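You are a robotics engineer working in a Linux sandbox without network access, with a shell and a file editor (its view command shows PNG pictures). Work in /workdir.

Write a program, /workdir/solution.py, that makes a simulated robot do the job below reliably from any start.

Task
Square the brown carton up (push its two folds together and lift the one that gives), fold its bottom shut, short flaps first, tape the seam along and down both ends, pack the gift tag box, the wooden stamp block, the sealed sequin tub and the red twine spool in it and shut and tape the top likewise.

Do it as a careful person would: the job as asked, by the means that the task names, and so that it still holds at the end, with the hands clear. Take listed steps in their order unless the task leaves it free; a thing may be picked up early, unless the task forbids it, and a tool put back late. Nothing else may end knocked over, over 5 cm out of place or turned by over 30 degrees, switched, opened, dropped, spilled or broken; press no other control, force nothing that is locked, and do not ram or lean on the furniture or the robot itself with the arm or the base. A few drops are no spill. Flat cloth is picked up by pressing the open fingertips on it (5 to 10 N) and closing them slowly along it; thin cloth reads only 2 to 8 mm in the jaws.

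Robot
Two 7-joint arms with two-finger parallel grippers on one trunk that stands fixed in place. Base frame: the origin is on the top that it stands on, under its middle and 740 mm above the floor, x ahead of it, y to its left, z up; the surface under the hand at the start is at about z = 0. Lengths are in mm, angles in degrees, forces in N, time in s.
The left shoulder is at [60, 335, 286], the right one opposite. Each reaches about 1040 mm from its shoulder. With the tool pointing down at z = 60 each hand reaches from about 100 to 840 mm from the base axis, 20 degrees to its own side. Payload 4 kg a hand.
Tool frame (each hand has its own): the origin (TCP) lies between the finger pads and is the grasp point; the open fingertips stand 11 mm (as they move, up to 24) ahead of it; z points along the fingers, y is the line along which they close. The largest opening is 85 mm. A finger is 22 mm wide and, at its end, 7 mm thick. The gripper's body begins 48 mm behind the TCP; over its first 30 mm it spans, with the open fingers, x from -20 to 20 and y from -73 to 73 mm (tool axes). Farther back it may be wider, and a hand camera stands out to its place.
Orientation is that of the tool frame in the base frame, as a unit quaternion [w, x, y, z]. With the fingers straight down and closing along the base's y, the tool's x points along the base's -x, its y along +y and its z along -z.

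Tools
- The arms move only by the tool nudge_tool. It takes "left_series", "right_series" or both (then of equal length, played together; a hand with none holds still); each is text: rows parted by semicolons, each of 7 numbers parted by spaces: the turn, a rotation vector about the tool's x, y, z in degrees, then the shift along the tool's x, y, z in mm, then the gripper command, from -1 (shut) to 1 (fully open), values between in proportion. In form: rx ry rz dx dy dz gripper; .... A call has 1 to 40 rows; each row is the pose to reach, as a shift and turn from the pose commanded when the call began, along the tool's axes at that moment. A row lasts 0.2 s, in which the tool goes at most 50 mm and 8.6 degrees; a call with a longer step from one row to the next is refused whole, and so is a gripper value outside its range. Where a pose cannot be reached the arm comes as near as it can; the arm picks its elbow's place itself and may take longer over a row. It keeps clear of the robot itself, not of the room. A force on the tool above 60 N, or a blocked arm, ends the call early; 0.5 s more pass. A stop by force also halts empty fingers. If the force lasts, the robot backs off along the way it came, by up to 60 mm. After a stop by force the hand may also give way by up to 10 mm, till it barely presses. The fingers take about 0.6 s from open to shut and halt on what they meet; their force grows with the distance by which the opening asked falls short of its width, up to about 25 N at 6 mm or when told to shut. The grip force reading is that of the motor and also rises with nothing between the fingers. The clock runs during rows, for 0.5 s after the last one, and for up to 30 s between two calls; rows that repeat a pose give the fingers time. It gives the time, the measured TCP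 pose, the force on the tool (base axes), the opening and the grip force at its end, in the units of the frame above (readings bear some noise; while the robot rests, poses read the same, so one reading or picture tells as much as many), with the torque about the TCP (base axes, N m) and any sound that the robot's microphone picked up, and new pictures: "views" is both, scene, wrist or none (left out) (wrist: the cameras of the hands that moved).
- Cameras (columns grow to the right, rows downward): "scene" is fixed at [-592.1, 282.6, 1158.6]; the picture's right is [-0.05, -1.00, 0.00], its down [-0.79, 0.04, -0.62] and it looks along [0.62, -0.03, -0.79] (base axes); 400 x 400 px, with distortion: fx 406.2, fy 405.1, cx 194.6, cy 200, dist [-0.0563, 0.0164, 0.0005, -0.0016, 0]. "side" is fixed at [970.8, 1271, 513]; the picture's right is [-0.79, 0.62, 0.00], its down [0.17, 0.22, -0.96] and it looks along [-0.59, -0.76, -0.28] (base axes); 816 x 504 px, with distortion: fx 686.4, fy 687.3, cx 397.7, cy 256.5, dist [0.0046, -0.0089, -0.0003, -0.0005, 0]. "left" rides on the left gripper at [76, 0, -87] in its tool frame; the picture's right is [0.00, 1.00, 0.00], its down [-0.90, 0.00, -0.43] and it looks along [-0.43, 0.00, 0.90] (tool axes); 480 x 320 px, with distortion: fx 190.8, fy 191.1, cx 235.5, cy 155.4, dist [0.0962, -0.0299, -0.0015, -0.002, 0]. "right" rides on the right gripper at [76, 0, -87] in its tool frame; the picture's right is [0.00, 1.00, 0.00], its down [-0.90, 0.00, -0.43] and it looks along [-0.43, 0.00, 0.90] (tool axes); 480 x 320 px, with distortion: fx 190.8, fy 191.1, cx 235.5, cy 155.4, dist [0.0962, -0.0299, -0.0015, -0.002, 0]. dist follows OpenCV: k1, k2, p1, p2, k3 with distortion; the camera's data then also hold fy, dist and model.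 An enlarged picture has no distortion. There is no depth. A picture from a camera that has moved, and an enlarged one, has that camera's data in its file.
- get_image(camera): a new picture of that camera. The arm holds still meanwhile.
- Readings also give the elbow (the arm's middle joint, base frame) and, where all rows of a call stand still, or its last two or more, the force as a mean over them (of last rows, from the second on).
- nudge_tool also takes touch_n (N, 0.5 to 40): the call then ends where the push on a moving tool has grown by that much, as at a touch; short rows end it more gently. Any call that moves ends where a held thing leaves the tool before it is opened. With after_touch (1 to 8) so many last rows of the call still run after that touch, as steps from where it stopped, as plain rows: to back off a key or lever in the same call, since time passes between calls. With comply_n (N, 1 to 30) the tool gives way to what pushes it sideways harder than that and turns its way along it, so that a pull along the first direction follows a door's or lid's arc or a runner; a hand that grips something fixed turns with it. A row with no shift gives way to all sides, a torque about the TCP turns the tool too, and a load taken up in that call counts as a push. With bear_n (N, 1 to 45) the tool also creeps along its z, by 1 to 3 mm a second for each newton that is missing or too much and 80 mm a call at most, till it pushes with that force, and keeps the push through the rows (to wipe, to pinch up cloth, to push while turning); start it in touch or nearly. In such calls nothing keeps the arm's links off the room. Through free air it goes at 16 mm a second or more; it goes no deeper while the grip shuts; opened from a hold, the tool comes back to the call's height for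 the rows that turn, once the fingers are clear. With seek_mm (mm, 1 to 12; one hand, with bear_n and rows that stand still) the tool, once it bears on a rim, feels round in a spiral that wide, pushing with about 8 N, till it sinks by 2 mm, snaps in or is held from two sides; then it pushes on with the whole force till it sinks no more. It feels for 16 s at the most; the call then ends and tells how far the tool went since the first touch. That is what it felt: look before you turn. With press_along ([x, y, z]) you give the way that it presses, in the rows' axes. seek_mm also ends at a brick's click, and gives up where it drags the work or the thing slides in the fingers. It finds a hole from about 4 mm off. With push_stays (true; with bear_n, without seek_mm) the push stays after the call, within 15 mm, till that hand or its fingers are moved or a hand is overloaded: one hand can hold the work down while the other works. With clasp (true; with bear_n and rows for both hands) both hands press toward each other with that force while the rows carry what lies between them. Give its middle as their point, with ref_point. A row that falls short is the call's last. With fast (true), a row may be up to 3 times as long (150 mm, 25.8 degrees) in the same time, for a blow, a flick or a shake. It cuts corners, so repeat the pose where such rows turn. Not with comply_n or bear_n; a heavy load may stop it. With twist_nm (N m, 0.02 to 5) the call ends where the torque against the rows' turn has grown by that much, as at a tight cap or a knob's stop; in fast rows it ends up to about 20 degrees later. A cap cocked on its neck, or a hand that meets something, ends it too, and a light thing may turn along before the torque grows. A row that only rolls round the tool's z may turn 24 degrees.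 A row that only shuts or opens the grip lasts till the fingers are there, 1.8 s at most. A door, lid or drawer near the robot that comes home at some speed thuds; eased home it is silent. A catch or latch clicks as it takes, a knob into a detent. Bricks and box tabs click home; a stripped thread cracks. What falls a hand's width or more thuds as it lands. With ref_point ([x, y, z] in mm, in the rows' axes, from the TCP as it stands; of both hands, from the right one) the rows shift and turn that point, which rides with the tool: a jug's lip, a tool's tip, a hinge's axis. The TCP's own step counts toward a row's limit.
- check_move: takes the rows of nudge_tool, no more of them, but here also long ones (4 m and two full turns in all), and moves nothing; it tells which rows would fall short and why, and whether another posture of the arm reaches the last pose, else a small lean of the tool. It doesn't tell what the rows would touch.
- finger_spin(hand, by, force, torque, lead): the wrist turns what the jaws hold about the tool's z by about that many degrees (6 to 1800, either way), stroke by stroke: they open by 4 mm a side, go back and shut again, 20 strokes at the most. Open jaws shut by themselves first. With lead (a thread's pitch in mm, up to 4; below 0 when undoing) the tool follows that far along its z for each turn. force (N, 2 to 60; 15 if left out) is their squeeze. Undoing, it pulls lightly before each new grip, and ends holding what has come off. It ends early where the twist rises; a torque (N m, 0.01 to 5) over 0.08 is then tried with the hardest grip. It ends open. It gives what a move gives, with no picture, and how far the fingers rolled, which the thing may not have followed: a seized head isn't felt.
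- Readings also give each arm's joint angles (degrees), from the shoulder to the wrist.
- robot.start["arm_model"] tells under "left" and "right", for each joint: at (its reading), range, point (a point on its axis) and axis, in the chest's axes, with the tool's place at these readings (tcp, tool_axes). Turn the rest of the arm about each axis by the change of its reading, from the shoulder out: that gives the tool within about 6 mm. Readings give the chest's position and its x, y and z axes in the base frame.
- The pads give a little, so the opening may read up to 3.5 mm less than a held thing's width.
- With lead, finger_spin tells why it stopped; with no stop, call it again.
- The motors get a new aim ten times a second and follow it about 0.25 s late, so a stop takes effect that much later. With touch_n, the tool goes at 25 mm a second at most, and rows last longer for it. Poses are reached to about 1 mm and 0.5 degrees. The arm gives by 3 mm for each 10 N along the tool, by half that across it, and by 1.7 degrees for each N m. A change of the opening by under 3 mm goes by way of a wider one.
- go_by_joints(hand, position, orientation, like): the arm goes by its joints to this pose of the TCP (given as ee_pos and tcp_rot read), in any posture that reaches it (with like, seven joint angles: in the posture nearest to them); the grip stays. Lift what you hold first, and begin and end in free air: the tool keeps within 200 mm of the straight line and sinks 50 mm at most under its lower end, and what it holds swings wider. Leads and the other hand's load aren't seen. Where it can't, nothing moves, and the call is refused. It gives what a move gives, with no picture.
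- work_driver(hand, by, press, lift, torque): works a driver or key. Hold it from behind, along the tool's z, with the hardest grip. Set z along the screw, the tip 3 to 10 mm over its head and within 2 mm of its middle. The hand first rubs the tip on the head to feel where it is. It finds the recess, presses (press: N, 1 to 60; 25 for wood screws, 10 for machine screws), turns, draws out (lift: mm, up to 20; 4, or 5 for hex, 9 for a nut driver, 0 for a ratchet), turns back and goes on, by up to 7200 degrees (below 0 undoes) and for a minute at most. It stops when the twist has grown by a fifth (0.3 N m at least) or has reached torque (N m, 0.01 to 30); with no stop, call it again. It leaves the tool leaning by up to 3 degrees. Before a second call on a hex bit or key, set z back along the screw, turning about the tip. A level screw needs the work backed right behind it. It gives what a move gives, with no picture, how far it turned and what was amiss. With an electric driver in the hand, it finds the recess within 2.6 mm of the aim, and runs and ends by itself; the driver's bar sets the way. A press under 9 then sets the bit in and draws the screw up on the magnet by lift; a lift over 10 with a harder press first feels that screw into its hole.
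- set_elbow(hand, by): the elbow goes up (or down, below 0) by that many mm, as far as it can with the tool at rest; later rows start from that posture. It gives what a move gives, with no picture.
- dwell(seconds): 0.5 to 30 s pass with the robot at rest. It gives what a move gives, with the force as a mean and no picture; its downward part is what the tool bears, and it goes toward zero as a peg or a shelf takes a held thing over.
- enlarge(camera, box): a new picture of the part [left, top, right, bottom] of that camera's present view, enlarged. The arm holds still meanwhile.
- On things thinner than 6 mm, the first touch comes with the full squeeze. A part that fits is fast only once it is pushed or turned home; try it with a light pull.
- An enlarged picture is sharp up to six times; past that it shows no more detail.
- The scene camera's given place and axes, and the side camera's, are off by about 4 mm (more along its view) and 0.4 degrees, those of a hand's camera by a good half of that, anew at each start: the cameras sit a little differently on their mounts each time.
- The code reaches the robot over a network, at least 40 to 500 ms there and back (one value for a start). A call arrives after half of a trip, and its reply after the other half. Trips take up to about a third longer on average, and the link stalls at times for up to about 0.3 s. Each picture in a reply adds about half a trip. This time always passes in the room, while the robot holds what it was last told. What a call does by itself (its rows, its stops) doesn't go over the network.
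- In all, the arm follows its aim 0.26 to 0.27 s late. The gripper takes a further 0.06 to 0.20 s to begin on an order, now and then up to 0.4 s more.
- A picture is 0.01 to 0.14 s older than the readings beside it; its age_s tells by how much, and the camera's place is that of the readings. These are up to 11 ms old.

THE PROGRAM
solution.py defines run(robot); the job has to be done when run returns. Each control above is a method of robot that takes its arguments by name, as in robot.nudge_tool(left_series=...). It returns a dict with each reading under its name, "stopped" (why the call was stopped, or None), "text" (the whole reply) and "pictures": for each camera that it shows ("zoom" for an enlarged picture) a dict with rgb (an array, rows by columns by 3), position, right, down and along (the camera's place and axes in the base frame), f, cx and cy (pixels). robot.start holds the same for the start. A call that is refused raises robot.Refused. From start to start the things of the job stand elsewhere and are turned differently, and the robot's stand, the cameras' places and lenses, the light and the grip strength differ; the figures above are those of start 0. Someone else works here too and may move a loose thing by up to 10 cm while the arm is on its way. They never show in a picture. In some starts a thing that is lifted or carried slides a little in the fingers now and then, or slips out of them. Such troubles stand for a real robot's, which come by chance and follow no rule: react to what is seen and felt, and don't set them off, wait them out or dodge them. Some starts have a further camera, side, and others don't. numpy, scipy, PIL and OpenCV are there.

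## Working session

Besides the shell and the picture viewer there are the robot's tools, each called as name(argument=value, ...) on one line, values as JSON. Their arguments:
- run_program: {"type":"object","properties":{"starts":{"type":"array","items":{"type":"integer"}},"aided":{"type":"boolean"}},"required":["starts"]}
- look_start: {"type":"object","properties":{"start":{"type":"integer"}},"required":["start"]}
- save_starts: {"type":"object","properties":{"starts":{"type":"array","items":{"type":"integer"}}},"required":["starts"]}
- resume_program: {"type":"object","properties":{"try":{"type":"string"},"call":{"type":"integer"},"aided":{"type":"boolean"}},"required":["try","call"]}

Start 0 reads:
t: 0.0
left_ee_pos: [483.3, 528.7, 274.8]
left_tcp_rot: [0.0, 0.0, 1.0, 0.0]
left_contact_force: [0.1, -0.5, 0.4]
left_ft_torque: [-0.01, -0.02, 0.01]
left_width: 85.2
left_finger_force: 0.1
left_joint angles: [-0.4, 25.7, 38.5, 84.1, -16.2, 75.8, -139.9]
left_elbow: [245.2, 337.5, 666.3]
right_ee_pos: [364.1, -257.6, 244.3]
right_tcp_rot: [0.001, 0.0, 1.0, 0.0]
right_contact_force: [-0.7, 0.0, 0.3]
right_ft_torque: [0.0, 0.03, 0.0]
right_width: 85.4
right_finger_force: 0.1
right_joint angles: [-103.0, -28.2, -86.5, 112.3, -29.8, 72.0, -153.0]
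right_elbow: [96.7, -126.6, 655.5]
chest position: [0.1, -0.1, 285.8]
chest axes: [[1.0, 0.0, 0.0], [0.0, 1.0, 0.0], [0.0, 0.0, 1.0]]
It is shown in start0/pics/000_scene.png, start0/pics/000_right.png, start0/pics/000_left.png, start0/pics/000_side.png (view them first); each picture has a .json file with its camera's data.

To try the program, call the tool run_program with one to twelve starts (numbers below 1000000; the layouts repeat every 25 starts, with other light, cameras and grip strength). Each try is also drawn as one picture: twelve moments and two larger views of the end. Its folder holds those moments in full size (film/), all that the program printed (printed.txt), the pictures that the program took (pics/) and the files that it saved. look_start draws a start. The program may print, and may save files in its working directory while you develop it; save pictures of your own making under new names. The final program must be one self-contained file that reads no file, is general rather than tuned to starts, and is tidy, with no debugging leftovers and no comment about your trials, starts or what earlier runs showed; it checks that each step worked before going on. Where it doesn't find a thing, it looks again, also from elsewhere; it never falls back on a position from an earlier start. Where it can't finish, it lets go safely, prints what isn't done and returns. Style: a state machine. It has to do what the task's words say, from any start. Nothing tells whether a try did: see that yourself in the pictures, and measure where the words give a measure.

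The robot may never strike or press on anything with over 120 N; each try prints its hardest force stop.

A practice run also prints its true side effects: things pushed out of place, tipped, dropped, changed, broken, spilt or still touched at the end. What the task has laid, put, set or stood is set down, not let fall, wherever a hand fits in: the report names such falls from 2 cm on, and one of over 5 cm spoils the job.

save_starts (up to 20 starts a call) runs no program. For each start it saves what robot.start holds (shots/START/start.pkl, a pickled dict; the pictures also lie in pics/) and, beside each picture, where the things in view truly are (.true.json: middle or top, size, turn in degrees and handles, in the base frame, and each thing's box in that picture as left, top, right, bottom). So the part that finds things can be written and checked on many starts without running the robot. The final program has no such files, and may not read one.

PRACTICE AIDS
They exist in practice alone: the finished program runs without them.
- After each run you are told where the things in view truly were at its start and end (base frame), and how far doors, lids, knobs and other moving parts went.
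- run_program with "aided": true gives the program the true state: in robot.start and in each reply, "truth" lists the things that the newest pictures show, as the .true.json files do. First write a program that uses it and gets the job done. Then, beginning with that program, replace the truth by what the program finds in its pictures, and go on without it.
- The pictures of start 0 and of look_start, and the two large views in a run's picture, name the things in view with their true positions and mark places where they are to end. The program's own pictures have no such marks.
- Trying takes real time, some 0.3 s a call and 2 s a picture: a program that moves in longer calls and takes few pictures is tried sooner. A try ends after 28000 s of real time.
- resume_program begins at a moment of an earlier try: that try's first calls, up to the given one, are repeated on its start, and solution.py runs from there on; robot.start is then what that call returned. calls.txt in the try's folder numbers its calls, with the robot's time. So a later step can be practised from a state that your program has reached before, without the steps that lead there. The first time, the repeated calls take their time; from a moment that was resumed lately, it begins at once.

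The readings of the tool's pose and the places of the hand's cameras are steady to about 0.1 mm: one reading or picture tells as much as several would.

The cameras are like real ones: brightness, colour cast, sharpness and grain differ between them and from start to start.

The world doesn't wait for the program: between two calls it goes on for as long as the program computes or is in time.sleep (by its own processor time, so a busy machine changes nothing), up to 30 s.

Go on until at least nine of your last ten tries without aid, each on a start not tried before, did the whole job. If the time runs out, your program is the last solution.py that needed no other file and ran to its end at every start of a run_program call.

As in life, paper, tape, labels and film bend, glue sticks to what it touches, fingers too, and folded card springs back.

```bash
cd /workdir; ls -laR . | head -50; nproc; free -g; python3 -c "import numpy, scipy, cv2, PIL; print(numpy.__version__, scipy.__version__, cv2.__version__, PIL.__version__)"
```

```text
.:
total 16
drwxr-xr-x  4 agent agent 4096 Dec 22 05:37 .
drwxr-xr-x 22 root  root  4096 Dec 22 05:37 ..
drwxr-xr-x  2 agent agent 4096 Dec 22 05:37 pics
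drwxr-xr-x  3 agent agent 4096 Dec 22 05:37 start0

./pics:
total 8
drwxr-xr-x 2 agent agent 4096 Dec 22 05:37 .
drwxr-xr-x 4 agent agent 4096 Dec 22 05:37 ..

./start0:
total 12
drwxr-xr-x 3 agent agent 4096 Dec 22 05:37 .
drwxr-xr-x 4 agent agent 4096 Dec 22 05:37 ..
drwxr-xr-x 2 agent agent 4096 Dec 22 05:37 pics

./start0/pics:
total 1072
drwxr-xr-x 2 agent agent   4096 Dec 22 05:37 .
drwxr-xr-x 3 agent agent   4096 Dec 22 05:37 ..
-rw-r--r-- 1 agent agent    271 Jan  1  1970 000_left.json
-rw-r--r-- 1 agent agent 205173 Jan  1  1970 000_left.png
-rw-r--r-- 1 agent agent    270 Jan  1  1970 000_right.json
-rw-r--r-- 1 agent agent 181302 Jan  1  1970 000_right.png
-rw-r--r-- 1 agent agent    277 Jan  1  1970 000_scene.json
-rw-r--r-- 1 agent agent 225082 Jan  1  1970 000_scene.png
-rw-r--r-- 1 agent agent    272 Jan  1  1970 000_side.json
-rw-r--r-- 1 agent agent 450797 Jan  1  1970 000_side.png
2
               total        used        free      shared  buff/cache   available
Mem:               3           0           3           0           0           3
Swap:              0           0           0
2.3.5 1.16.1 4.12.0 12.3.0
```

View /workdir/start0/pics/000_scene.png

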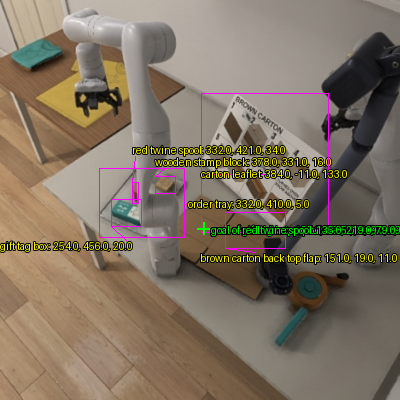

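View /workdir/start0/pics/000_side.png

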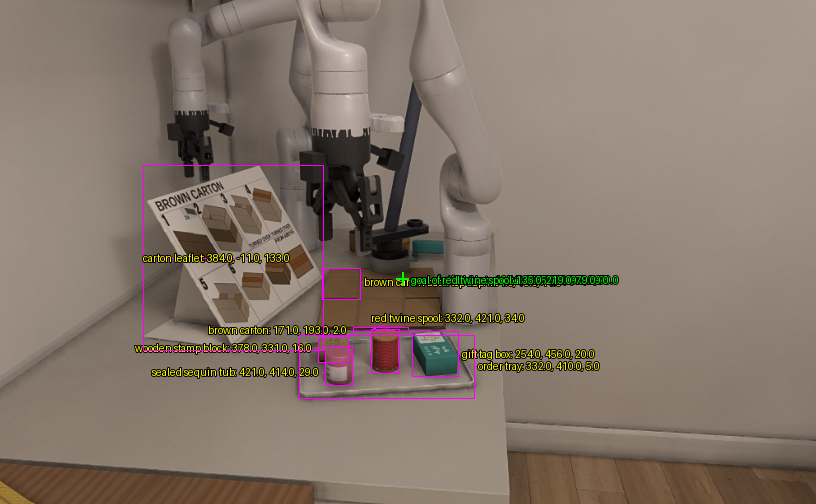

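View /workdir/start0/pics/000_left.png

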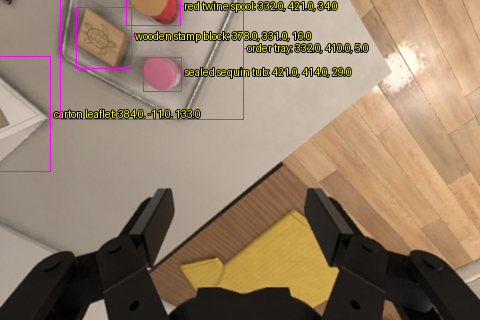

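View /workdir/start0/pics/000_right.png

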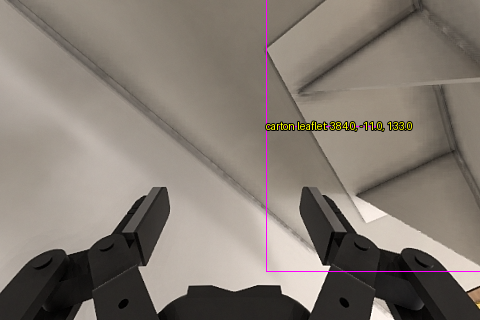

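save_starts(starts=[0,1,2,3,4,5,6,7,8,9,10,11,12])

```text
shots/0: start.pkl, pics/000_scene.true.json, pics/000_right.true.json, pics/000_left.true.json, pics/000_side.true.json
shots/1: start.pkl, pics/000_scene.true.json, pics/000_right.true.json, pics/000_left.true.json, pics/000_side.true.json
shots/2: start.pkl, pics/000_scene.true.json, pics/000_right.true.json, pics/000_left.true.json, pics/000_side.true.json
shots/3: start.pkl, pics/000_scene.true.json, pics/000_right.true.json, pics/000_left.true.json, pics/000_side.true.json
shots/4: start.pkl, pics/000_scene.true.json, pics/000_right.true.json, pics/000_left.true.json, pics/000_side.true.json
shots/5: start.pkl, pics/000_scene.true.json, pics/000_right.true.json, pics/000_left.true.json, pics/000_side.true.json
shots/6: start.pkl, pics/000_scene.true.json, pics/000_right.true.json, pics/000_left.true.json, pics/000_side.true.json
shots/7: start.pkl, pics/000_scene.true.json, pics/000_right.true.json, pics/000_left.true.json, pics/000_side.true.json
shots/8: start.pkl, pics/000_scene.true.json, pics/000_right.true.json, pics/000_left.true.json, pics/000_side.true.json
shots/9: start.pkl, pics/000_scene.true.json, pics/000_right.true.json, pics/000_left.true.json, pics/000_side.true.json
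shots/10: start.pkl, pics/000_scene.true.json, pics/000_right.true.json, pics/000_left.true.json, pics/000_side.true.json
shots/11: start.pkl, pics/000_scene.true.json, pics/000_right.true.json, pics/000_left.true.json, pics/000_side.true.json
shots/12: start.pkl, pics/000_scene.true.json, pics/000_right.true.json, pics/000_left.true.json, pics/000_side.true.json
```

look_start(start=1)

```text
t: 0.0
left_ee_pos: [475.6, 582.8, 255.1]
left_tcp_rot: [0.0, 0.0, 1.0, 0.0]
left_contact_force: [0.6, -0.7, 1.0]
left_ft_torque: [-0.01, -0.03, 0.02]
left_width: 85.5
left_finger_force: 0.1
left_joint angles: [-14.9, 27.5, 26.2, 82.3, -12.3, 73.0, -137.9]
left_elbow: [252.0, 387.2, 656.2]
right_ee_pos: [364.3, -257.7, 244.6]
right_tcp_rot: [0.001, 0.0, 1.0, 0.0]
right_contact_force: [-0.2, -0.3, -0.3]
right_ft_torque: [-0.02, 0.01, -0.04]
right_width: 85.2
right_finger_force: 0.1
right_joint angles: [-103.0, -28.2, -86.5, 112.3, -29.8, 72.0, -153.0]
right_elbow: [95.7, -128.2, 657.4]
chest position: [0.0, -0.0, 285.8]
chest axes: [[1.0, 0.0, 0.0], [0.0, 1.0, 0.0], [0.0, 0.0, 1.0]]
pictures: runs/002_start1/pics/000_scene.png, runs/002_start1/pics/000_right.png, runs/002_start1/pics/000_left.png, runs/002_start1/pics/000_side.png
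```

```bash
cd /workdir; for f in shots/0/pics/*.true.json; do echo $f; cat $f; echo; done; python3 -c "
import pickle
s=pickle.load(open('shots/0/start.pkl','rb'))
for k,v in s.items():
    if k=='pictures':
        for c,p in v.items(): print(c,{a:(b if a!='rgb' else b.shape) for a,b in p.items()})
    else: print(k,v)
"
```

```text
shots/0/pics/000_left.true.json
{"time_s": 0.0, "things": [{"name": "brown carton", "centre": [171.0, 193.0, 2.0], "size": [220.0, 101.0, 4.0], "yaw": -127.0, "tilt": 0, "foot_top_z": [0.0, 4.0]}, {"name": "gift tag box", "centre": [254.0, 456.0, 20.0], "size": [110.0, 54.0, 32.0], "yaw": 63.0, "tilt": 0, "foot_top_z": [4.0, 36.0]}, {"name": "brown carton inside", "top": [135.0, 219.0, 79.0], "size": [208.0, 138.0], "yaw": -127.0}, {"name": "wooden stamp block", "centre": [378.0, 331.0, 16.0], "size": [52.0, 52.0, 24.0], "yaw": 56.0, "tilt": 0, "foot_top_z": [4.0, 28.0], "box": [76, 7, 131, 68]}, {"name": "sealed sequin tub", "centre": [421.0, 414.0, 29.0], "size": [44.0, 44.0, 50.0], "yaw": 60.0, "tilt": 0, "foot_top_z": [4.0, 54.0], "box": [143, 57, 181, 91]}, {"name": "red twine spool", "centre": [332.0, 421.0, 34.0], "size": [45.0, 45.0, 60.0], "yaw": -120.0, "tilt": 0, "foot_top_z": [4.0, 64.0], "box": [126, -15, 180, 25]}, {"name": "carton leaflet", "centre": [384.0, -11.0, 133.0], "size": [420.0, 193.0, 265.0], "yaw": -144.0, "tilt": 0, "foot_top_z": [0.0, 265.0], "box": [-23, 56, 50, 171]}, {"name": "order tray", "centre": [332.0, 410.0, 5.0], "size": [200.0, 280.0, 10.0], "yaw": 60.0, "tilt": 0, "foot_top_z": [0.0, 10.0], "box": [60, -17, 243, 119]}, {"name": "brown carton back top flap", "centre": [151.0, 19.0, 11.0], "handles": [[175.0, 2.0, 11.0]], "moves": "turns", "axis": [0.6, 0.8, 0.0], "pivot": [121.0, 42.0, 11.0], "now":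 0.0, "shut_open": [90.0, 0.0]}]}
shots/0/pics/000_right.true.json
{"time_s": 0.0, "things": [{"name": "brown carton", "centre": [171.0, 193.0, 2.0], "size": [220.0, 101.0, 4.0], "yaw": -127.0, "tilt": 0, "foot_top_z": [0.0, 4.0]}, {"name": "gift tag box", "centre": [254.0, 456.0, 20.0], "size": [110.0, 54.0, 32.0], "yaw": 63.0, "tilt": 0, "foot_top_z": [4.0, 36.0]}, {"name": "brown carton inside", "top": [135.0, 219.0, 79.0], "size": [208.0, 138.0], "yaw": -127.0}, {"name": "wooden stamp block", "centre": [378.0, 331.0, 16.0], "size": [52.0, 52.0, 24.0], "yaw": 56.0, "tilt": 0, "foot_top_z": [4.0, 28.0]}, {"name": "sealed sequin tub", "centre": [421.0, 414.0, 29.0], "size": [44.0, 44.0, 50.0], "yaw": 60.0, "tilt": 0, "foot_top_z": [4.0, 54.0]}, {"name": "red twine spool", "centre": [332.0, 421.0, 34.0], "size": [45.0, 45.0, 60.0], "yaw": -120.0, "tilt": 0, "foot_top_z": [4.0, 64.0]}, {"name": "carton leaflet", "centre": [384.0, -11.0, 133.0], "size": [420.0, 193.0, 265.0], "yaw": -144.0, "tilt": 0, "foot_top_z": [0.0, 265.0], "box": [266, -14, 489, 271]}, {"name": "order tray", "centre": [332.0, 410.0, 5.0], "size": [200.0, 280.0, 10.0], "yaw": 60.0, "tilt": 0, "foot_top_z": [0.0, 10.0]}, {"name": "brown carton back top flap", "centre": [151.0, 19.0, 11.0], "handles": [[175.0, 2.0, 11.0]], "moves": "turns", "axis": [0.6, 0.8, 0.0], "pivot": [121.0, 42.0, 11.0], "now": 0.0, "shut_open": [90.0, 0.0]}]}
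shots/0/pics/000_scene.true.json
{"time_s": 0.0, "things": [{"name": "brown carton", "centre": [171.0, 193.0, 2.0], "size": [220.0, 101.0, 4.0], "yaw": -127.0, "tilt": 0, "foot_top_z": [0.0, 4.0]}, {"name": "gift tag box", "centre": [254.0, 456.0, 20.0], "size": [110.0, 54.0, 32.0], "yaw": 63.0, "tilt": 0, "foot_top_z": [4.0, 36.0], "box": [111, 199, 141, 226]}, {"name": "brown carton inside", "top": [135.0, 219.0, 79.0], "size": [208.0, 138.0], "yaw": -127.0}, {"name": "wooden stamp block", "centre": [378.0, 331.0, 16.0], "size": [52.0, 52.0, 24.0], "yaw": 56.0, "tilt": 0, "foot_top_z": [4.0, 28.0], "box": [155, 176, 175, 193]}, {"name": "sealed sequin tub", "centre": [421.0, 414.0, 29.0], "size": [44.0, 44.0, 50.0], "yaw": 60.0, "tilt": 0, "foot_top_z": [4.0, 54.0]}, {"name": "red twine spool", "centre": [332.0, 421.0, 34.0], "size": [45.0, 45.0, 60.0], "yaw": -120.0, "tilt": 0, "foot_top_z": [4.0, 64.0], "box": [132, 182, 138, 203]}, {"name": "carton leaflet", "centre": [384.0, -11.0, 133.0], "size": [420.0, 193.0, 265.0], "yaw": -144.0, "tilt": 0, "foot_top_z": [0.0, 265.0], "box": [201, 93, 328, 232]}, {"name": "order tray", "centre": [332.0, 410.0, 5.0], "size": [200.0, 280.0, 10.0], "yaw": 60.0, "tilt": 0, "foot_top_z": [0.0, 10.0], "box": [99, 168, 184, 237]}, {"name": "brown carton back top flap", "centre": [151.0, 19.0, 11.0], "handles": [[175.0, 2.0, 11.0]], "moves": "turns", "axis": [0.6, 0.8, 0.0], "pivot": [121.0, 42.0, 11.0], "now": 0.0, "shut_open": [90.0, 0.0], "box": [225, 212, 285, 248]}]}
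shots/0/pics/000_side.true.json
{"time_s": 0.0, "things": [{"name": "brown carton", "centre": [171.0, 193.0, 2.0], "size": [220.0, 101.0, 4.0], "yaw": -127.0, "tilt": 0, "foot_top_z": [0.0, 4.0], "box": [353, 327, 408, 331]}, {"name": "gift tag box", "centre": [254.0, 456.0, 20.0], "size": [110.0, 54.0, 32.0], "yaw": 63.0, "tilt": 0, "foot_top_z": [4.0, 36.0], "box": [412, 331, 458, 376]}, {"name": "brown carton inside", "top": [135.0, 219.0, 79.0], "size": [208.0, 138.0], "yaw": -127.0}, {"name": "wooden stamp block", "centre": [378.0, 331.0, 16.0], "size": [52.0, 52.0, 24.0], "yaw": 56.0, "tilt": 0, "foot_top_z": [4.0, 28.0], "box": [318, 337, 348, 362]}, {"name": "sealed sequin tub", "centre": [421.0, 414.0, 29.0], "size": [44.0, 44.0, 50.0], "yaw": 60.0, "tilt": 0, "foot_top_z": [4.0, 54.0], "box": [325, 346, 352, 385]}, {"name": "red twine spool", "centre": [332.0, 421.0, 34.0], "size": [45.0, 45.0, 60.0], "yaw": -120.0, "tilt": 0, "foot_top_z": [4.0, 64.0], "box": [371, 329, 399, 373]}, {"name": "carton leaflet", "centre": [384.0, -11.0, 133.0], "size": [420.0, 193.0, 265.0], "yaw": -144.0, "tilt": 0, "foot_top_z": [0.0, 265.0], "box": [143, 165, 323, 350]}, {"name": "order tray", "centre": [332.0, 410.0, 5.0], "size": [200.0, 280.0, 10.0], "yaw": 60.0, "tilt": 0, "foot_top_z": [0.0, 10.0], "box": [299, 335, 474, 398]}, {"name": "brown carton back top flap", "centre": [151.0, 19.0, 11.0], "handles": [[175.0, 2.0, 11.0]], "moves": "turns", "axis": [0.6, 0.8, 0.0], "pivot": [121.0, 42.0, 11.0], "now": 0.0, "shut_open": [90.0, 0.0], "box": [322, 268, 360, 299]}]}
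stopped None
text t: 0.0
left_ee_pos: [483.3, 528.7, 274.8]
left_tcp_rot: [0.0, 0.0, 1.0, 0.0]
left_contact_force: [0.1, -0.5, 0.4]
left_ft_torque: [-0.01, -0.02, 0.01]
left_width: 85.2
left_finger_force: 0.1
left_joint angles: [-0.4, 25.7, 38.5, 84.1, -16.2, 75.8, -139.9]
left_elbow: [245.2, 337.5, 666.3]
right_ee_pos: [364.1, -257.6, 244.3]
right_tcp_rot: [0.001, 0.0, 1.0, 0.0]
right_contact_force: [-0.7, 0.0, 0.3]
right_ft_torque: [0.0, 0.03, 0.0]
right_width: 85.4
right_finger_force: 0.1
right_joint angles: [-103.0, -28.2, -86.5, 112.3, -29.8, 72.0, -153.0]
right_elbow: [96.7, -126.6, 655.5]
chest position: [0.1, -0.1, 285.8]
chest axes: [[1.0, 0.0, 0.0], [0.0, 1.0, 0.0], [0.0, 0.0, 1.0]]
t 0.0
left_ee_pos [483.3, 528.7, 274.8]
left_tcp_rot [0.0, 0.0, 1.0, 0.0]
left_contact_force [0.1, -0.5, 0.4]
left_ft_torque [-0.01, -0.02, 0.01]
left_width 85.2
left_finger_force 0.1
left_joint angles [-0.4, 25.7, 38.5, 84.1, -16.2, 75.8, -139.9]
left_elbow [245.2, 337.5, 666.3]
right_ee_pos [364.1, -257.6, 244.3]
right_tcp_rot [0.001, 0.0, 1.0, 0.0]
right_contact_force [-0.7, 0.0, 0.3]
right_ft_torque [0.0, 0.03, 0.0]
right_width 85.4
right_finger_force 0.1
right_joint angles [-103.0, -28.2, -86.5, 112.3, -29.8, 72.0, -153.0]
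right_elbow [96.7, -126.6, 655.5]
chest position [0.1, -0.1, 285.8]
chest axes [[1.0, 0.0, 0.0], [0.0, 1.0, 0.0], [0.0, 0.0, 1.0]]
scene {'position': array([-592.1,  282.6, 1158.6]), 'right': array([-0.0501, -0.9987,  0.    ]), 'down': array([-0.7853,  0.0394, -0.6178]), 'along': array([ 0.6171, -0.0309, -0.7863]), 'f': 406.2, 'cx': 194.6, 'cy': 200.0, 'fy': 405.1, 'dist': array([-0.0563,  0.0164,  0.0005, -0.0016,  0.    ]), 'model': 'radial', 'age_s': 0.102, 'rgb': (400, 400, 3)}
right {'position': array([ 289.3, -257.6,  331.3]), 'right': array([7.0e-04, 1.0e+00, 1.2e-03]), 'down': array([ 0.9023, -0.0011,  0.431 ]), 'along': array([ 4.310e-01,  7.000e-04, -9.023e-01]), 'f': 190.8, 'cx': 235.5, 'cy': 155.4, 'fy': 191.1, 'dist': array([ 0.0962, -0.0299, -0.0015, -0.002 ,  0.    ]), 'model': 'radial', 'age_s': 0.102, 'rgb': (320, 480, 3)}
left {'position': array([406.7, 528.9, 361.3]), 'right': array([1.5e-03, 1.0e+00, 9.0e-04]), 'down': array([ 0.9031, -0.0018,  0.4295]), 'along': array([ 4.295e-01,  1.000e-04, -9.031e-01]), 'f': 190.8, 'cx': 235.5, 'cy': 155.4, 'fy': 191.1, 'dist': array([ 0.0962, -0.0299, -0.0015, -0.002 ,  0.    ]), 'model': 'radial', 'age_s': 0.116, 'rgb': (320, 480, 3)}
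side {'position': array([ 970.8, 1271. ,  513. ]), 'right': array([-0.7878,  0.616 ,  0.    ]), 'down': array([ 0.17  ,  0.2174, -0.9612]), 'along': array([-0.5921, -0.7572, -0.276 ]), 'f': 686.4, 'cx': 397.7, 'cy': 256.5, 'fy': 687.3, 'dist': array([ 0.0046, -0.0089, -0.0003, -0.0005,  0.    ]), 'model': 'radial', 'age_s': 0.094, 'rgb': (504, 816, 3)}
arm_model {'left': {'at': [-0.36, 25.72, 38.49, 84.1, -16.18, 75.8, -139.94], 'range': [[-175.0, 175.0], [-126.0, 126.0], [-175.0, 175.0], [2.0, 145.0], [-175.0, 175.0], [-117.0, 117.0], [-175.0, 175.0]], 'point': [[60.0, 330.0, -128.3], [60.0, 335.4, 0.0], [151.2, 342.3, 189.6], [246.2, 337.9, 377.4], [404.4, 463.0, 324.5], [483.1, 529.0, 298.5], [483.3, 528.8, 131.1]], 'axis': [[0.0, 0.0, -1.0], [-0.0064, 1.0, 0.0], [0.434, 0.0028, 0.9009], [-0.5657, 0.7791, 0.2701], [0.742, 0.6238, -0.2454], [-0.6435, 0.7654, -0.0001], [0.0, 0.0, -1.0]], 'slides': [False, False, False, False, False, False, False], 'tcp': [483.3, 528.8, -11.0], 'tool_axes': [[-1.0, 0.0001, 0.0], [0.0001, 1.0, 0.0], [0.0, 0.0, -1.0]]}, 'right': {'at': [-103.0, -28.24, -86.52, 112.26, -29.81, 72.03, -153.04], 'range': [[-175.0, 175.0], [-126.0, 126.0], [-175.0, 175.0], [2.0, 145.0], [-175.0, 175.0], [-117.0, 117.0], [-175.0, 175.0]], 'point': [[60.0, -330.0, -128.3], [54.8, -328.8, 0.0], [70.9, -230.4, 185.4], [95.0, -128.0, 367.7], [273.5, -212.4, 300.7], [363.5, -257.8, 268.1], [363.8, -257.7, 100.7]], 'axis': [[0.0, 0.0, 1.0], [0.9744, -0.2249, 0.0], [-0.1064, -0.461, -0.881], [0.2569, 0.8432, -0.4723], [-0.8486, 0.4306, 0.3072], [0.4528, 0.8916, 0.0009], [-0.0017, -0.0001, 1.0]], 'slides': [False, False, False, False, False, False, False], 'tcp': [364.1, -257.6, -41.4], 'tool_axes': [[-1.0, -0.0007, -0.0017], [-0.0007, 1.0, 0.0001], [0.0017, 0.0001, -1.0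]]}}
```

```bash
cd /workdir; mkdir -p dev; python3 -c "
from PIL import Image
W=Image.new('RGB',(1600,1200))
for i in range(12):
    W.paste(Image.open(f'shots/{i}/pics/000_scene.png'),((i%4)*400,(i//4)*400))
W.save('dev/m.png')
"; ls shots/0/pics
```

```text
000_left.json
000_left.png
000_left.true.json
000_right.json
000_right.png
000_right.true.json
000_scene.json
000_scene.png
000_scene.true.json
000_side.json
000_side.png
000_side.true.json
```

View /workdir/dev/m.png

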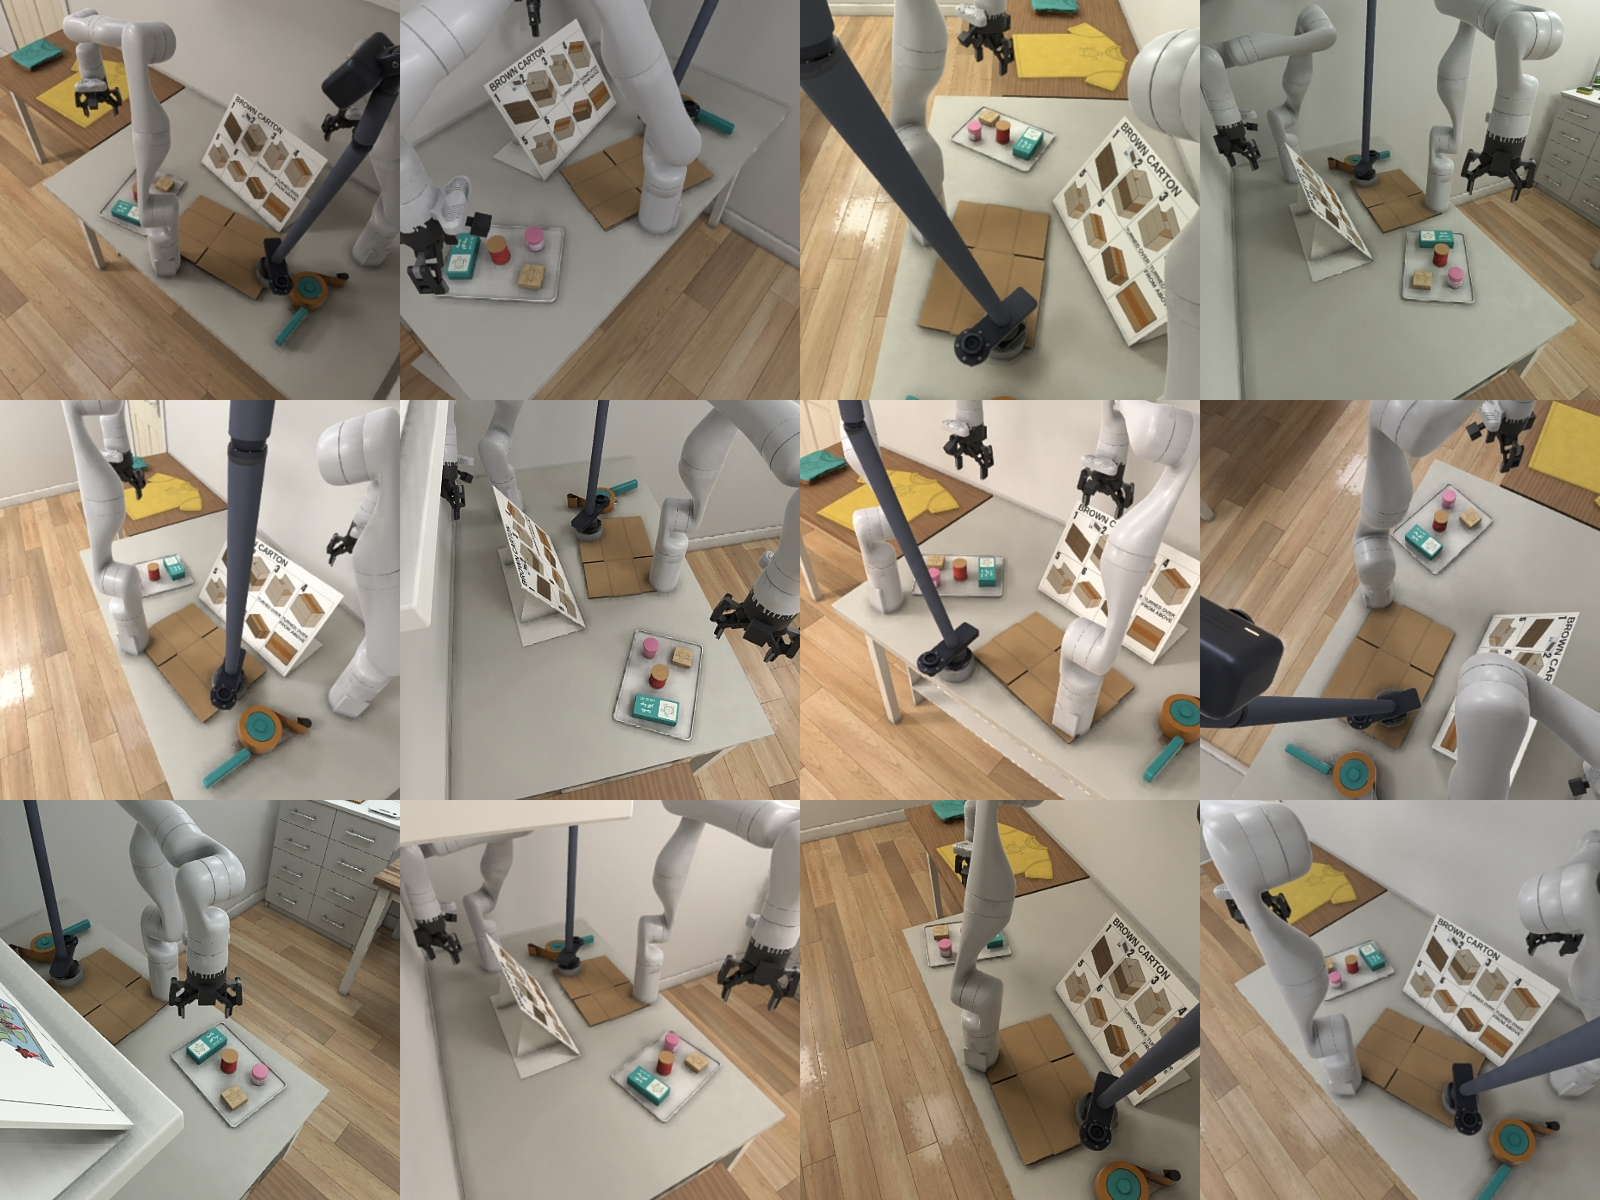

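save_starts(starts=[13,14,15,16,17,18,19,20,21,22,23,24,25,26,31,50,56])

```text
shots/13: start.pkl, pics/000_scene.true.json, pics/000_right.true.json, pics/000_left.true.json, pics/000_side.true.json
shots/14: start.pkl, pics/000_scene.true.json, pics/000_right.true.json, pics/000_left.true.json, pics/000_side.true.json
shots/15: start.pkl, pics/000_scene.true.json, pics/000_right.true.json, pics/000_left.true.json, pics/000_side.true.json
shots/16: start.pkl, pics/000_scene.true.json, pics/000_right.true.json, pics/000_left.true.json, pics/000_side.true.json
shots/17: start.pkl, pics/000_scene.true.json, pics/000_right.true.json, pics/000_left.true.json, pics/000_side.true.json
shots/18: start.pkl, pics/000_scene.true.json, pics/000_right.true.json, pics/000_left.true.json, pics/000_side.true.json
shots/19: start.pkl, pics/000_scene.true.json, pics/000_right.true.json, pics/000_left.true.json, pics/000_side.true.json
shots/20: start.pkl, pics/000_scene.true.json, pics/000_right.true.json, pics/000_left.true.json, pics/000_side.true.json
shots/21: start.pkl, pics/000_scene.true.json, pics/000_right.true.json, pics/000_left.true.json, pics/000_side.true.json
shots/22: start.pkl, pics/000_scene.true.json, pics/000_right.true.json, pics/000_left.true.json, pics/000_side.true.json
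shots/23: start.pkl, pics/000_scene.true.json, pics/000_right.true.json, pics/000_left.true.json, pics/000_side.true.json
shots/24: start.pkl, pics/000_scene.true.json, pics/000_right.true.json, pics/000_left.true.json, pics/000_side.true.json
shots/25: start.pkl, pics/000_scene.true.json, pics/000_right.true.json, pics/000_left.true.json, pics/000_side.true.json
shots/26: start.pkl, pics/000_scene.true.json, pics/000_right.true.json, pics/000_left.true.json, pics/000_side.true.json
shots/31: start.pkl, pics/000_scene.true.json, pics/000_right.true.json, pics/000_left.true.json, pics/000_side.true.json
shots/50: start.pkl, pics/000_scene.true.json, pics/000_right.true.json, pics/000_left.true.json, pics/000_side.true.json
shots/56: start.pkl, pics/000_scene.true.json, pics/000_right.true.json, pics/000_left.true.json, pics/000_side.true.json
```

```bash
cd /workdir; cat > dev/tab.py <<'E'
import json,glob,pickle,os
for i in sorted(int(os.path.basename(d)) for d in glob.glob('shots/*')):
    T={}
    for f in glob.glob(f'shots/{i}/pics/*.true.json'):
        for t in json.load(open(f))['things']: T[t['name']]=t
    s=pickle.load(open(f'shots/{i}/start.pkl','rb'))
    print('==',i,'L',s['left_ee_pos'],'R',s['right_ee_pos'],list(s['pictures']), s['arm_model']['left']['point'][0])
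    for n,t in sorted(T.items()):
        if n in('brown carton','carton leaflet','order tray') or 'tape' in n or 'inside' in n:
            print('   ',n,t.get('centre',t.get('top')),t.get('size'),t.get('yaw'), t.get('handles',''))
E
python3 dev/tab.py
```

```text
== 0 L [483.3, 528.7, 274.8] R [364.1, -257.6, 244.3] ['scene', 'right', 'left', 'side'] [60.0, 330.0, -128.3]
    brown carton [171.0, 193.0, 2.0] [220.0, 101.0, 4.0] -127.0 
    brown carton inside [135.0, 219.0, 79.0] [208.0, 138.0] -127.0 
    carton leaflet [384.0, -11.0, 133.0] [420.0, 193.0, 265.0] -144.0 
    order tray [332.0, 410.0, 5.0] [200.0, 280.0, 10.0] 60.0 
== 1 L [475.6, 582.8, 255.1] R [364.3, -257.7, 244.6] ['scene', 'right', 'left', 'side'] [60.0, 330.0, -128.3]
    brown carton [158.0, 198.0, 2.0] [220.0, 101.0, 4.0] -152.0 
    brown carton inside [137.0, 237.0, 79.0] [208.0, 138.0] -152.0 
    carton leaflet [313.0, -52.0, 133.0] [420.0, 193.0, 265.0] -124.0 
    order tray [446.0, 431.0, 5.0] [200.0, 280.0, 10.0] -96.0 
== 2 L [407.4, 476.7, 273.1] R [364.1, -257.5, 244.4] ['scene', 'right', 'left', 'side'] [60.0, 330.0, -128.3]
    brown carton [161.0, 190.0, 2.0] [220.0, 101.0, 4.0] -144.0 
    brown carton inside [135.0, 226.0, 79.0] [208.0, 138.0] -144.0 
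    carton leaflet [357.0, -53.0, 133.0] [420.0, 193.0, 265.0] -116.0 
    order tray [443.0, 461.0, 5.0] [200.0, 280.0, 10.0] -164.0 
== 3 L [396.4, 500.6, 326.7] R [363.9, -257.6, 244.2] ['scene', 'right', 'left', 'side'] [60.0, 330.0, -128.3]
    brown carton [113.0, 198.0, 2.0] [220.0, 101.0, 4.0] -135.0 
    brown carton inside [82.0, 230.0, 79.0] [208.0, 138.0] -135.0 
    carton leaflet [325.0, -14.0, 133.0] [420.0, 193.0, 265.0] -135.0 
    order tray [351.0, 394.0, 5.0] [200.0, 280.0, 10.0] 104.0 
== 4 L [404.1, 479.4, 331.1] R [364.2, -257.5, 244.3] ['scene', 'right', 'left', 'side'] [60.0, 330.0, -128.3]
    brown carton [118.0, 186.0, 2.0] [220.0, 101.0, 4.0] -123.0 
    brown carton inside [80.0, 210.0, 79.0] [208.0, 138.0] -123.0 
    carton leaflet [277.0, -33.0, 133.0] [420.0, 193.0, 265.0] -124.0 
    order tray [370.0, 405.0, 5.0] [200.0, 280.0, 10.0] -141.0 
== 5 L [392.7, 597.0, 340.5] R [363.8, -257.7, 244.2] ['scene', 'right', 'left', 'side'] [60.0, 330.0, -128.3]
    brown carton [88.0, 186.0, 2.0] [220.0, 101.0, 4.0] -140.0 
    brown carton inside [59.0, 220.0, 79.0] [208.0, 138.0] -140.0 
    carton leaflet [293.0, -11.0, 133.0] [420.0, 193.0, 265.0] -128.0 
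    order tray [380.0, 480.0, 5.0] [200.0, 280.0, 10.0] -74.0 
== 6 L [379.6, 259.9, 334.1] R [439.5, -135.0, 338.2] ['scene', 'right', 'left', 'side'] [60.0, 330.0, -128.3]
    brown carton [165.0, -130.0, 2.0] [220.0, 101.0, 4.0] -100.0 
    brown carton inside [121.0, -122.0, 79.0] [208.0, 138.0] -100.0 
    carton leaflet [461.0, -212.0, 133.0] [420.0, 193.0, 265.0] -97.0 
    order tray [286.0, 244.0, 5.0] [200.0, 280.0, 10.0] -143.0 
== 7 L [413.2, 471.8, 351.3] R [364.1, -257.7, 244.2] ['scene', 'right', 'left', 'side'] [60.0, 330.0, -128.3]
    brown carton [78.0, 163.0, 2.0] [220.0, 101.0, 4.0] -135.0 
    brown carton inside [46.0, 194.0, 79.0] [208.0, 138.0] -135.0 
    carton leaflet [290.0, -49.0, 133.0] [420.0, 193.0, 265.0] -135.0 
    order tray [322.0, 491.0, 5.0] [200.0, 280.0, 10.0] 117.0 
== 8 L [403.8, 442.9, 313.4] R [364.1, -257.6, 244.3] ['scene', 'right', 'left', 'side'] [60.0, 330.0, -128.3]
    brown carton [111.0, 192.0, 2.0] [220.0, 101.0, 4.0] -133.0 
    brown carton inside [79.0, 223.0, 79.0] [208.0, 138.0] -133.0 
    carton leaflet [321.0, 36.0, 133.0] [420.0, 193.0, 265.0] -137.0 
    order tray [360.0, 513.0, 5.0] [200.0, 280.0, 10.0] 127.0 
== 9 L [408.1, 592.0, 338.9] R [363.8, -257.5, 244.2] ['scene', 'right', 'left', 'side'] [60.0, 330.0, -128.3]
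    brown carton [113.0, 198.0, 2.0] [220.0, 101.0, 4.0] -135.0 
    brown carton inside [82.0, 230.0, 79.0] [208.0, 138.0] -135.0 
    carton leaflet [325.0, -14.0, 133.0] [420.0, 193.0, 265.0] -135.0 
    order tray [380.0, 465.0, 5.0] [200.0, 280.0, 10.0] -119.0 
== 10 L [445.8, 488.3, 254.2] R [364.2, -257.6, 244.1] ['scene', 'right', 'left', 'side'] [60.0, 330.0, -128.3]
    brown carton [98.0, 208.0, 2.0] [220.0, 101.0, 4.0] -137.0 
    brown carton inside [67.0, 241.0, 79.0] [208.0, 138.0] -137.0 
    carton leaflet [280.0, -10.0, 133.0] [420.0, 193.0, 265.0] -135.0 
    order tray [453.0, 553.0, 5.0] [200.0, 280.0, 10.0] -147.0 
== 11 L [345.4, 523.2, 354.4] R [363.8, -257.8, 244.2] ['scene', 'right', 'left', 'side'] [60.0, 330.0, -128.3]
    brown carton [158.0, 187.0, 2.0] [220.0, 101.0, 4.0] -120.0 
    brown carton inside [119.0, 209.0, 79.0] [208.0, 138.0] -120.0 
    carton leaflet [315.0, -55.0, 133.0] [420.0, 193.0, 265.0] -134.0 
    order tray [497.0, 360.0, 5.0] [200.0, 280.0, 10.0] -151.0 
== 12 L [473.4, 586.1, 249.4] R [364.0, -257.7, 244.5] ['scene', 'right', 'left', 'side'] [60.0, 330.0, -128.3]
    brown carton [113.0, 198.0, 2.0] [220.0, 101.0, 4.0] -135.0 
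    brown carton inside [82.0, 230.0, 79.0] [208.0, 138.0] -135.0 
    carton leaflet [325.0, -14.0, 133.0] [420.0, 193.0, 265.0] -135.0 
    order tray [375.0, 458.0, 5.0] [200.0, 280.0, 10.0] -5.0 
== 13 L [384.8, 495.1, 334.0] R [363.9, -257.9, 244.3] ['scene', 'right', 'left', 'side'] [60.0, 330.0, -128.3]
    brown carton [113.0, 198.0, 2.0] [220.0, 101.0, 4.0] -135.0 
    brown carton inside [82.0, 230.0, 79.0] [208.0, 138.0] -135.0 
    carton leaflet [325.0, -14.0, 133.0] [420.0, 193.0, 265.0] -135.0 
    order tray [371.0, 515.0, 5.0] [200.0, 280.0, 10.0] 45.0 
== 14 L [367.4, 491.6, 327.6] R [364.0, -257.5, 244.3] ['scene', 'right', 'left', 'side'] [60.0, 330.0, -128.3]
    brown carton [155.0, 193.0, 2.0] [220.0, 101.0, 4.0] -120.0 
    brown carton inside [116.0, 216.0, 79.0] [208.0, 138.0] -120.0 
    carton leaflet [367.0, -6.0, 133.0] [420.0, 193.0, 265.0] -126.0 
    order tray [427.0, 502.0, 5.0] [200.0, 280.0, 10.0] -149.0 
== 15 L [462.7, 573.3, 310.7] R [364.0, -257.6, 244.3] ['scene', 'right', 'left', 'side'] [60.0, 330.0, -128.3]
    brown carton [113.0, 198.0, 2.0] [220.0, 101.0, 4.0] -135.0 
    brown carton inside [82.0, 230.0, 79.0] [208.0, 138.0] -135.0 
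    carton leaflet [325.0, -14.0, 133.0] [420.0, 193.0, 265.0] -135.0 
    order tray [447.0, 342.0, 5.0] [200.0, 280.0, 10.0] 41.0 
== 16 L [436.4, 450.3, 282.0] R [364.2, -257.6, 244.3] ['scene', 'right', 'left', 'side'] [60.0, 330.0, -128.3]
    brown carton [101.0, 151.0, 2.0] [220.0, 101.0, 4.0] -147.0 
    brown carton inside [76.0, 189.0, 79.0] [208.0, 138.0] -147.0 
    carton leaflet [293.0, -38.0, 133.0] [420.0, 193.0, 265.0] -122.0 
    order tray [388.0, 446.0, 5.0] [200.0, 280.0, 10.0] -68.0 
== 17 L [450.6, 599.6, 262.1] R [364.2, -257.7, 244.3] ['scene', 'right', 'left', 'side'] [60.0, 330.0, -128.3]
    brown carton [113.0, 198.0, 2.0] [220.0, 101.0, 4.0] -135.0 
    brown carton inside [82.0, 230.0, 79.0] [208.0, 138.0] -135.0 
    carton leaflet [325.0, -14.0, 133.0] [420.0, 193.0, 265.0] -135.0 
    order tray [411.0, 500.0, 5.0] [200.0, 280.0, 10.0] -25.0 
== 18 L [376.2, 392.3, 310.5] R [363.9, -257.7, 244.3] ['scene', 'right', 'left', 'side'] [60.0, 330.0, -128.3]
    brown carton [117.0, 155.0, 2.0] [220.0, 101.0, 4.0] -160.0 
    brown carton inside [102.0, 197.0, 79.0] [208.0, 138.0] -160.0 
    carton leaflet [332.0, -55.0, 133.0] [420.0, 193.0, 265.0] -137.0 
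    order tray [396.0, 550.0, 5.0] [200.0, 280.0, 10.0] 149.0 
== 19 L [492.6, 602.7, 255.4] R [364.1, -257.5, 244.3] ['scene', 'right', 'left', 'side'] [60.0, 330.0, -128.3]
    brown carton [113.0, 198.0, 2.0] [220.0, 101.0, 4.0] -135.0 
    brown carton inside [82.0, 230.0, 79.0] [208.0, 138.0] -135.0 
    carton leaflet [325.0, -14.0, 133.0] [420.0, 193.0, 265.0] -135.0 
    order tray [317.0, 404.0, 5.0] [200.0, 280.0, 10.0] 176.0 
== 20 L [422.4, 622.8, 260.6] R [364.1, -257.6, 244.4] ['scene', 'right', 'left', 'side'] [60.0, 330.0, -128.3]
    brown carton [113.0, 198.0, 2.0] [220.0, 101.0, 4.0] -135.0 
    brown carton inside [82.0, 230.0, 79.0] [208.0, 138.0] -135.0 
    carton leaflet [325.0, -14.0, 133.0] [420.0, 193.0, 265.0] -135.0 
    order tray [411.0, 463.0, 5.0] [200.0, 280.0, 10.0] -27.0 
== 21 L [441.0, 507.8, 323.1] R [363.9, -257.7, 244.1] ['scene', 'right', 'left', 'side'] [60.0, 330.0, -128.3]
    brown carton [113.0, 198.0, 2.0] [220.0, 101.0, 4.0] -135.0 
    brown carton inside [82.0, 230.0, 79.0] [208.0, 138.0] -135.0 
    carton leaflet [325.0, -14.0, 133.0] [420.0, 193.0, 265.0] -135.0 
    order tray [371.0, 507.0, 5.0] [200.0, 280.0, 10.0] -25.0 
== 22 L [406.5, 456.3, 352.8] R [363.9, -258.0, 244.2] ['scene', 'right', 'left', 'side'] [60.0, 330.0, -128.3]
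    brown carton [69.0, 178.0, 2.0] [220.0, 101.0, 4.0] -135.0 
    brown carton inside [37.0, 209.0, 79.0] [208.0, 138.0] -135.0 
    carton leaflet [309.0, -20.0, 133.0] [420.0, 193.0, 265.0] -117.0 
    order tray [341.0, 485.0, 5.0] [200.0, 280.0, 10.0] -127.0 
== 23 L [418.7, 190.0, 269.8] R [438.8, -138.4, 319.0] ['scene', 'right', 'left', 'side'] [60.0, 330.0, -128.3]
    brown carton [151.0, -161.0, 2.0] [220.0, 101.0, 4.0] -84.0 
    brown carton inside [106.0, -165.0, 79.0] [208.0, 138.0] -84.0 
    carton leaflet [408.0, -210.0, 133.0] [420.0, 193.0, 265.0] -78.0 
    order tray [299.0, 255.0, 5.0] [200.0, 280.0, 10.0] 174.0 
== 24 L [413.2, 627.4, 299.6] R [364.1, -257.5, 244.3] ['scene', 'right', 'left', 'side'] [60.0, 330.0, -128.3]
    brown carton [90.0, 164.0, 2.0] [220.0, 101.0, 4.0] -121.0 
    brown carton inside [52.0, 187.0, 79.0] [208.0, 138.0] -121.0 
    carton leaflet [319.0, -50.0, 133.0] [420.0, 193.0, 265.0] -133.0 
    order tray [429.0, 464.0, 5.0] [200.0, 280.0, 10.0] 83.0 
== 25 L [426.9, 573.2, 266.1] R [363.9, -257.5, 244.1] ['scene', 'right', 'left', 'side'] [60.0, 330.0, -128.3]
    brown carton [171.0, 193.0, 2.0] [220.0, 101.0, 4.0] -127.0 
    brown carton inside [135.0, 219.0, 79.0] [208.0, 138.0] -127.0 
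    carton leaflet [384.0, -11.0, 133.0] [420.0, 193.0, 265.0] -144.0 
    order tray [332.0, 410.0, 5.0] [200.0, 280.0, 10.0] 60.0 
== 26 L [455.2, 599.2, 277.5] R [364.1, -257.7, 244.3] ['scene', 'right', 'left', 'side'] [60.0, 330.0, -128.3]
    brown carton [158.0, 198.0, 2.0] [220.0, 101.0, 4.0] -152.0 
    brown carton inside [137.0, 237.0, 79.0] [208.0, 138.0] -152.0 
    carton leaflet [313.0, -52.0, 133.0] [420.0, 193.0, 265.0] -124.0 
    order tray [446.0, 431.0, 5.0] [200.0, 280.0, 10.0] -96.0 
== 31 L [510.4, 364.3, 271.7] R [442.1, -126.1, 298.8] ['scene', 'right', 'left', 'side'] [60.0, 330.0, -128.3]
    brown carton [165.0, -130.0, 2.0] [220.0, 101.0, 4.0] -100.0 
    brown carton inside [121.0, -122.0, 79.0] [208.0, 138.0] -100.0 
    carton leaflet [461.0, -212.0, 133.0] [420.0, 193.0, 265.0] -97.0 
    order tray [286.0, 244.0, 5.0] [200.0, 280.0, 10.0] -143.0 
== 50 L [419.6, 592.7, 283.4] R [364.1, -257.6, 244.3] ['scene', 'right', 'left', 'side'] [60.0, 330.0, -128.3]
    brown carton [171.0, 193.0, 2.0] [220.0, 101.0, 4.0] -127.0 
    brown carton inside [135.0, 219.0, 79.0] [208.0, 138.0] -127.0 
    carton leaflet [384.0, -11.0, 133.0] [420.0, 193.0, 265.0] -144.0 
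    order tray [332.0, 410.0, 5.0] [200.0, 280.0, 10.0] 60.0 
== 56 L [399.4, 227.8, 291.6] R [368.3, -76.7, 349.0] ['scene', 'right', 'left', 'side'] [60.0, 330.0, -128.3]
    brown carton [165.0, -130.0, 2.0] [220.0, 101.0, 4.0] -100.0 
    brown carton inside [121.0, -122.0, 79.0] [208.0, 138.0] -100.0 
    carton leaflet [461.0, -212.0, 133.0] [420.0, 193.0, 265.0] -97.0 
    order tray [286.0, 244.0, 5.0] [200.0, 280.0, 10.0] -143.0 
```

```bash
cd /workdir; cat > solution.py <<'E'
import json
from PIL import Image
def run(robot):
    print(json.dumps(robot.start.get('truth'),indent=0))
    print([m for m in dir(robot) if not m.startswith('_')])
    def z(cam,box,name):
        r=robot.enlarge(camera=cam,box=box)
        p=r['pictures']['zoom']
        Image.fromarray(p['rgb']).save(name+'.png')
        print(name,p['rgb'].shape,{k:v for k,v in p.items() if k!='rgb'})
        return r
    r=z('scene',[230,110,400,280],'leaf')
    print(r['text'])
    print(json.dumps(r.get('truth')))
    z('scene',[230,110,320,200],'leaf1')
    z('scene',[290,150,380,240],'leaf2')
    z('scene',[230,170,320,260],'leaf3')
    z('scene',[280,200,370,290],'leaf4')
    z('scene',[160,210,350,400],'carton')
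    z('scene',[320,280,400,390],'gun')
E
```

```text
(no output)
```

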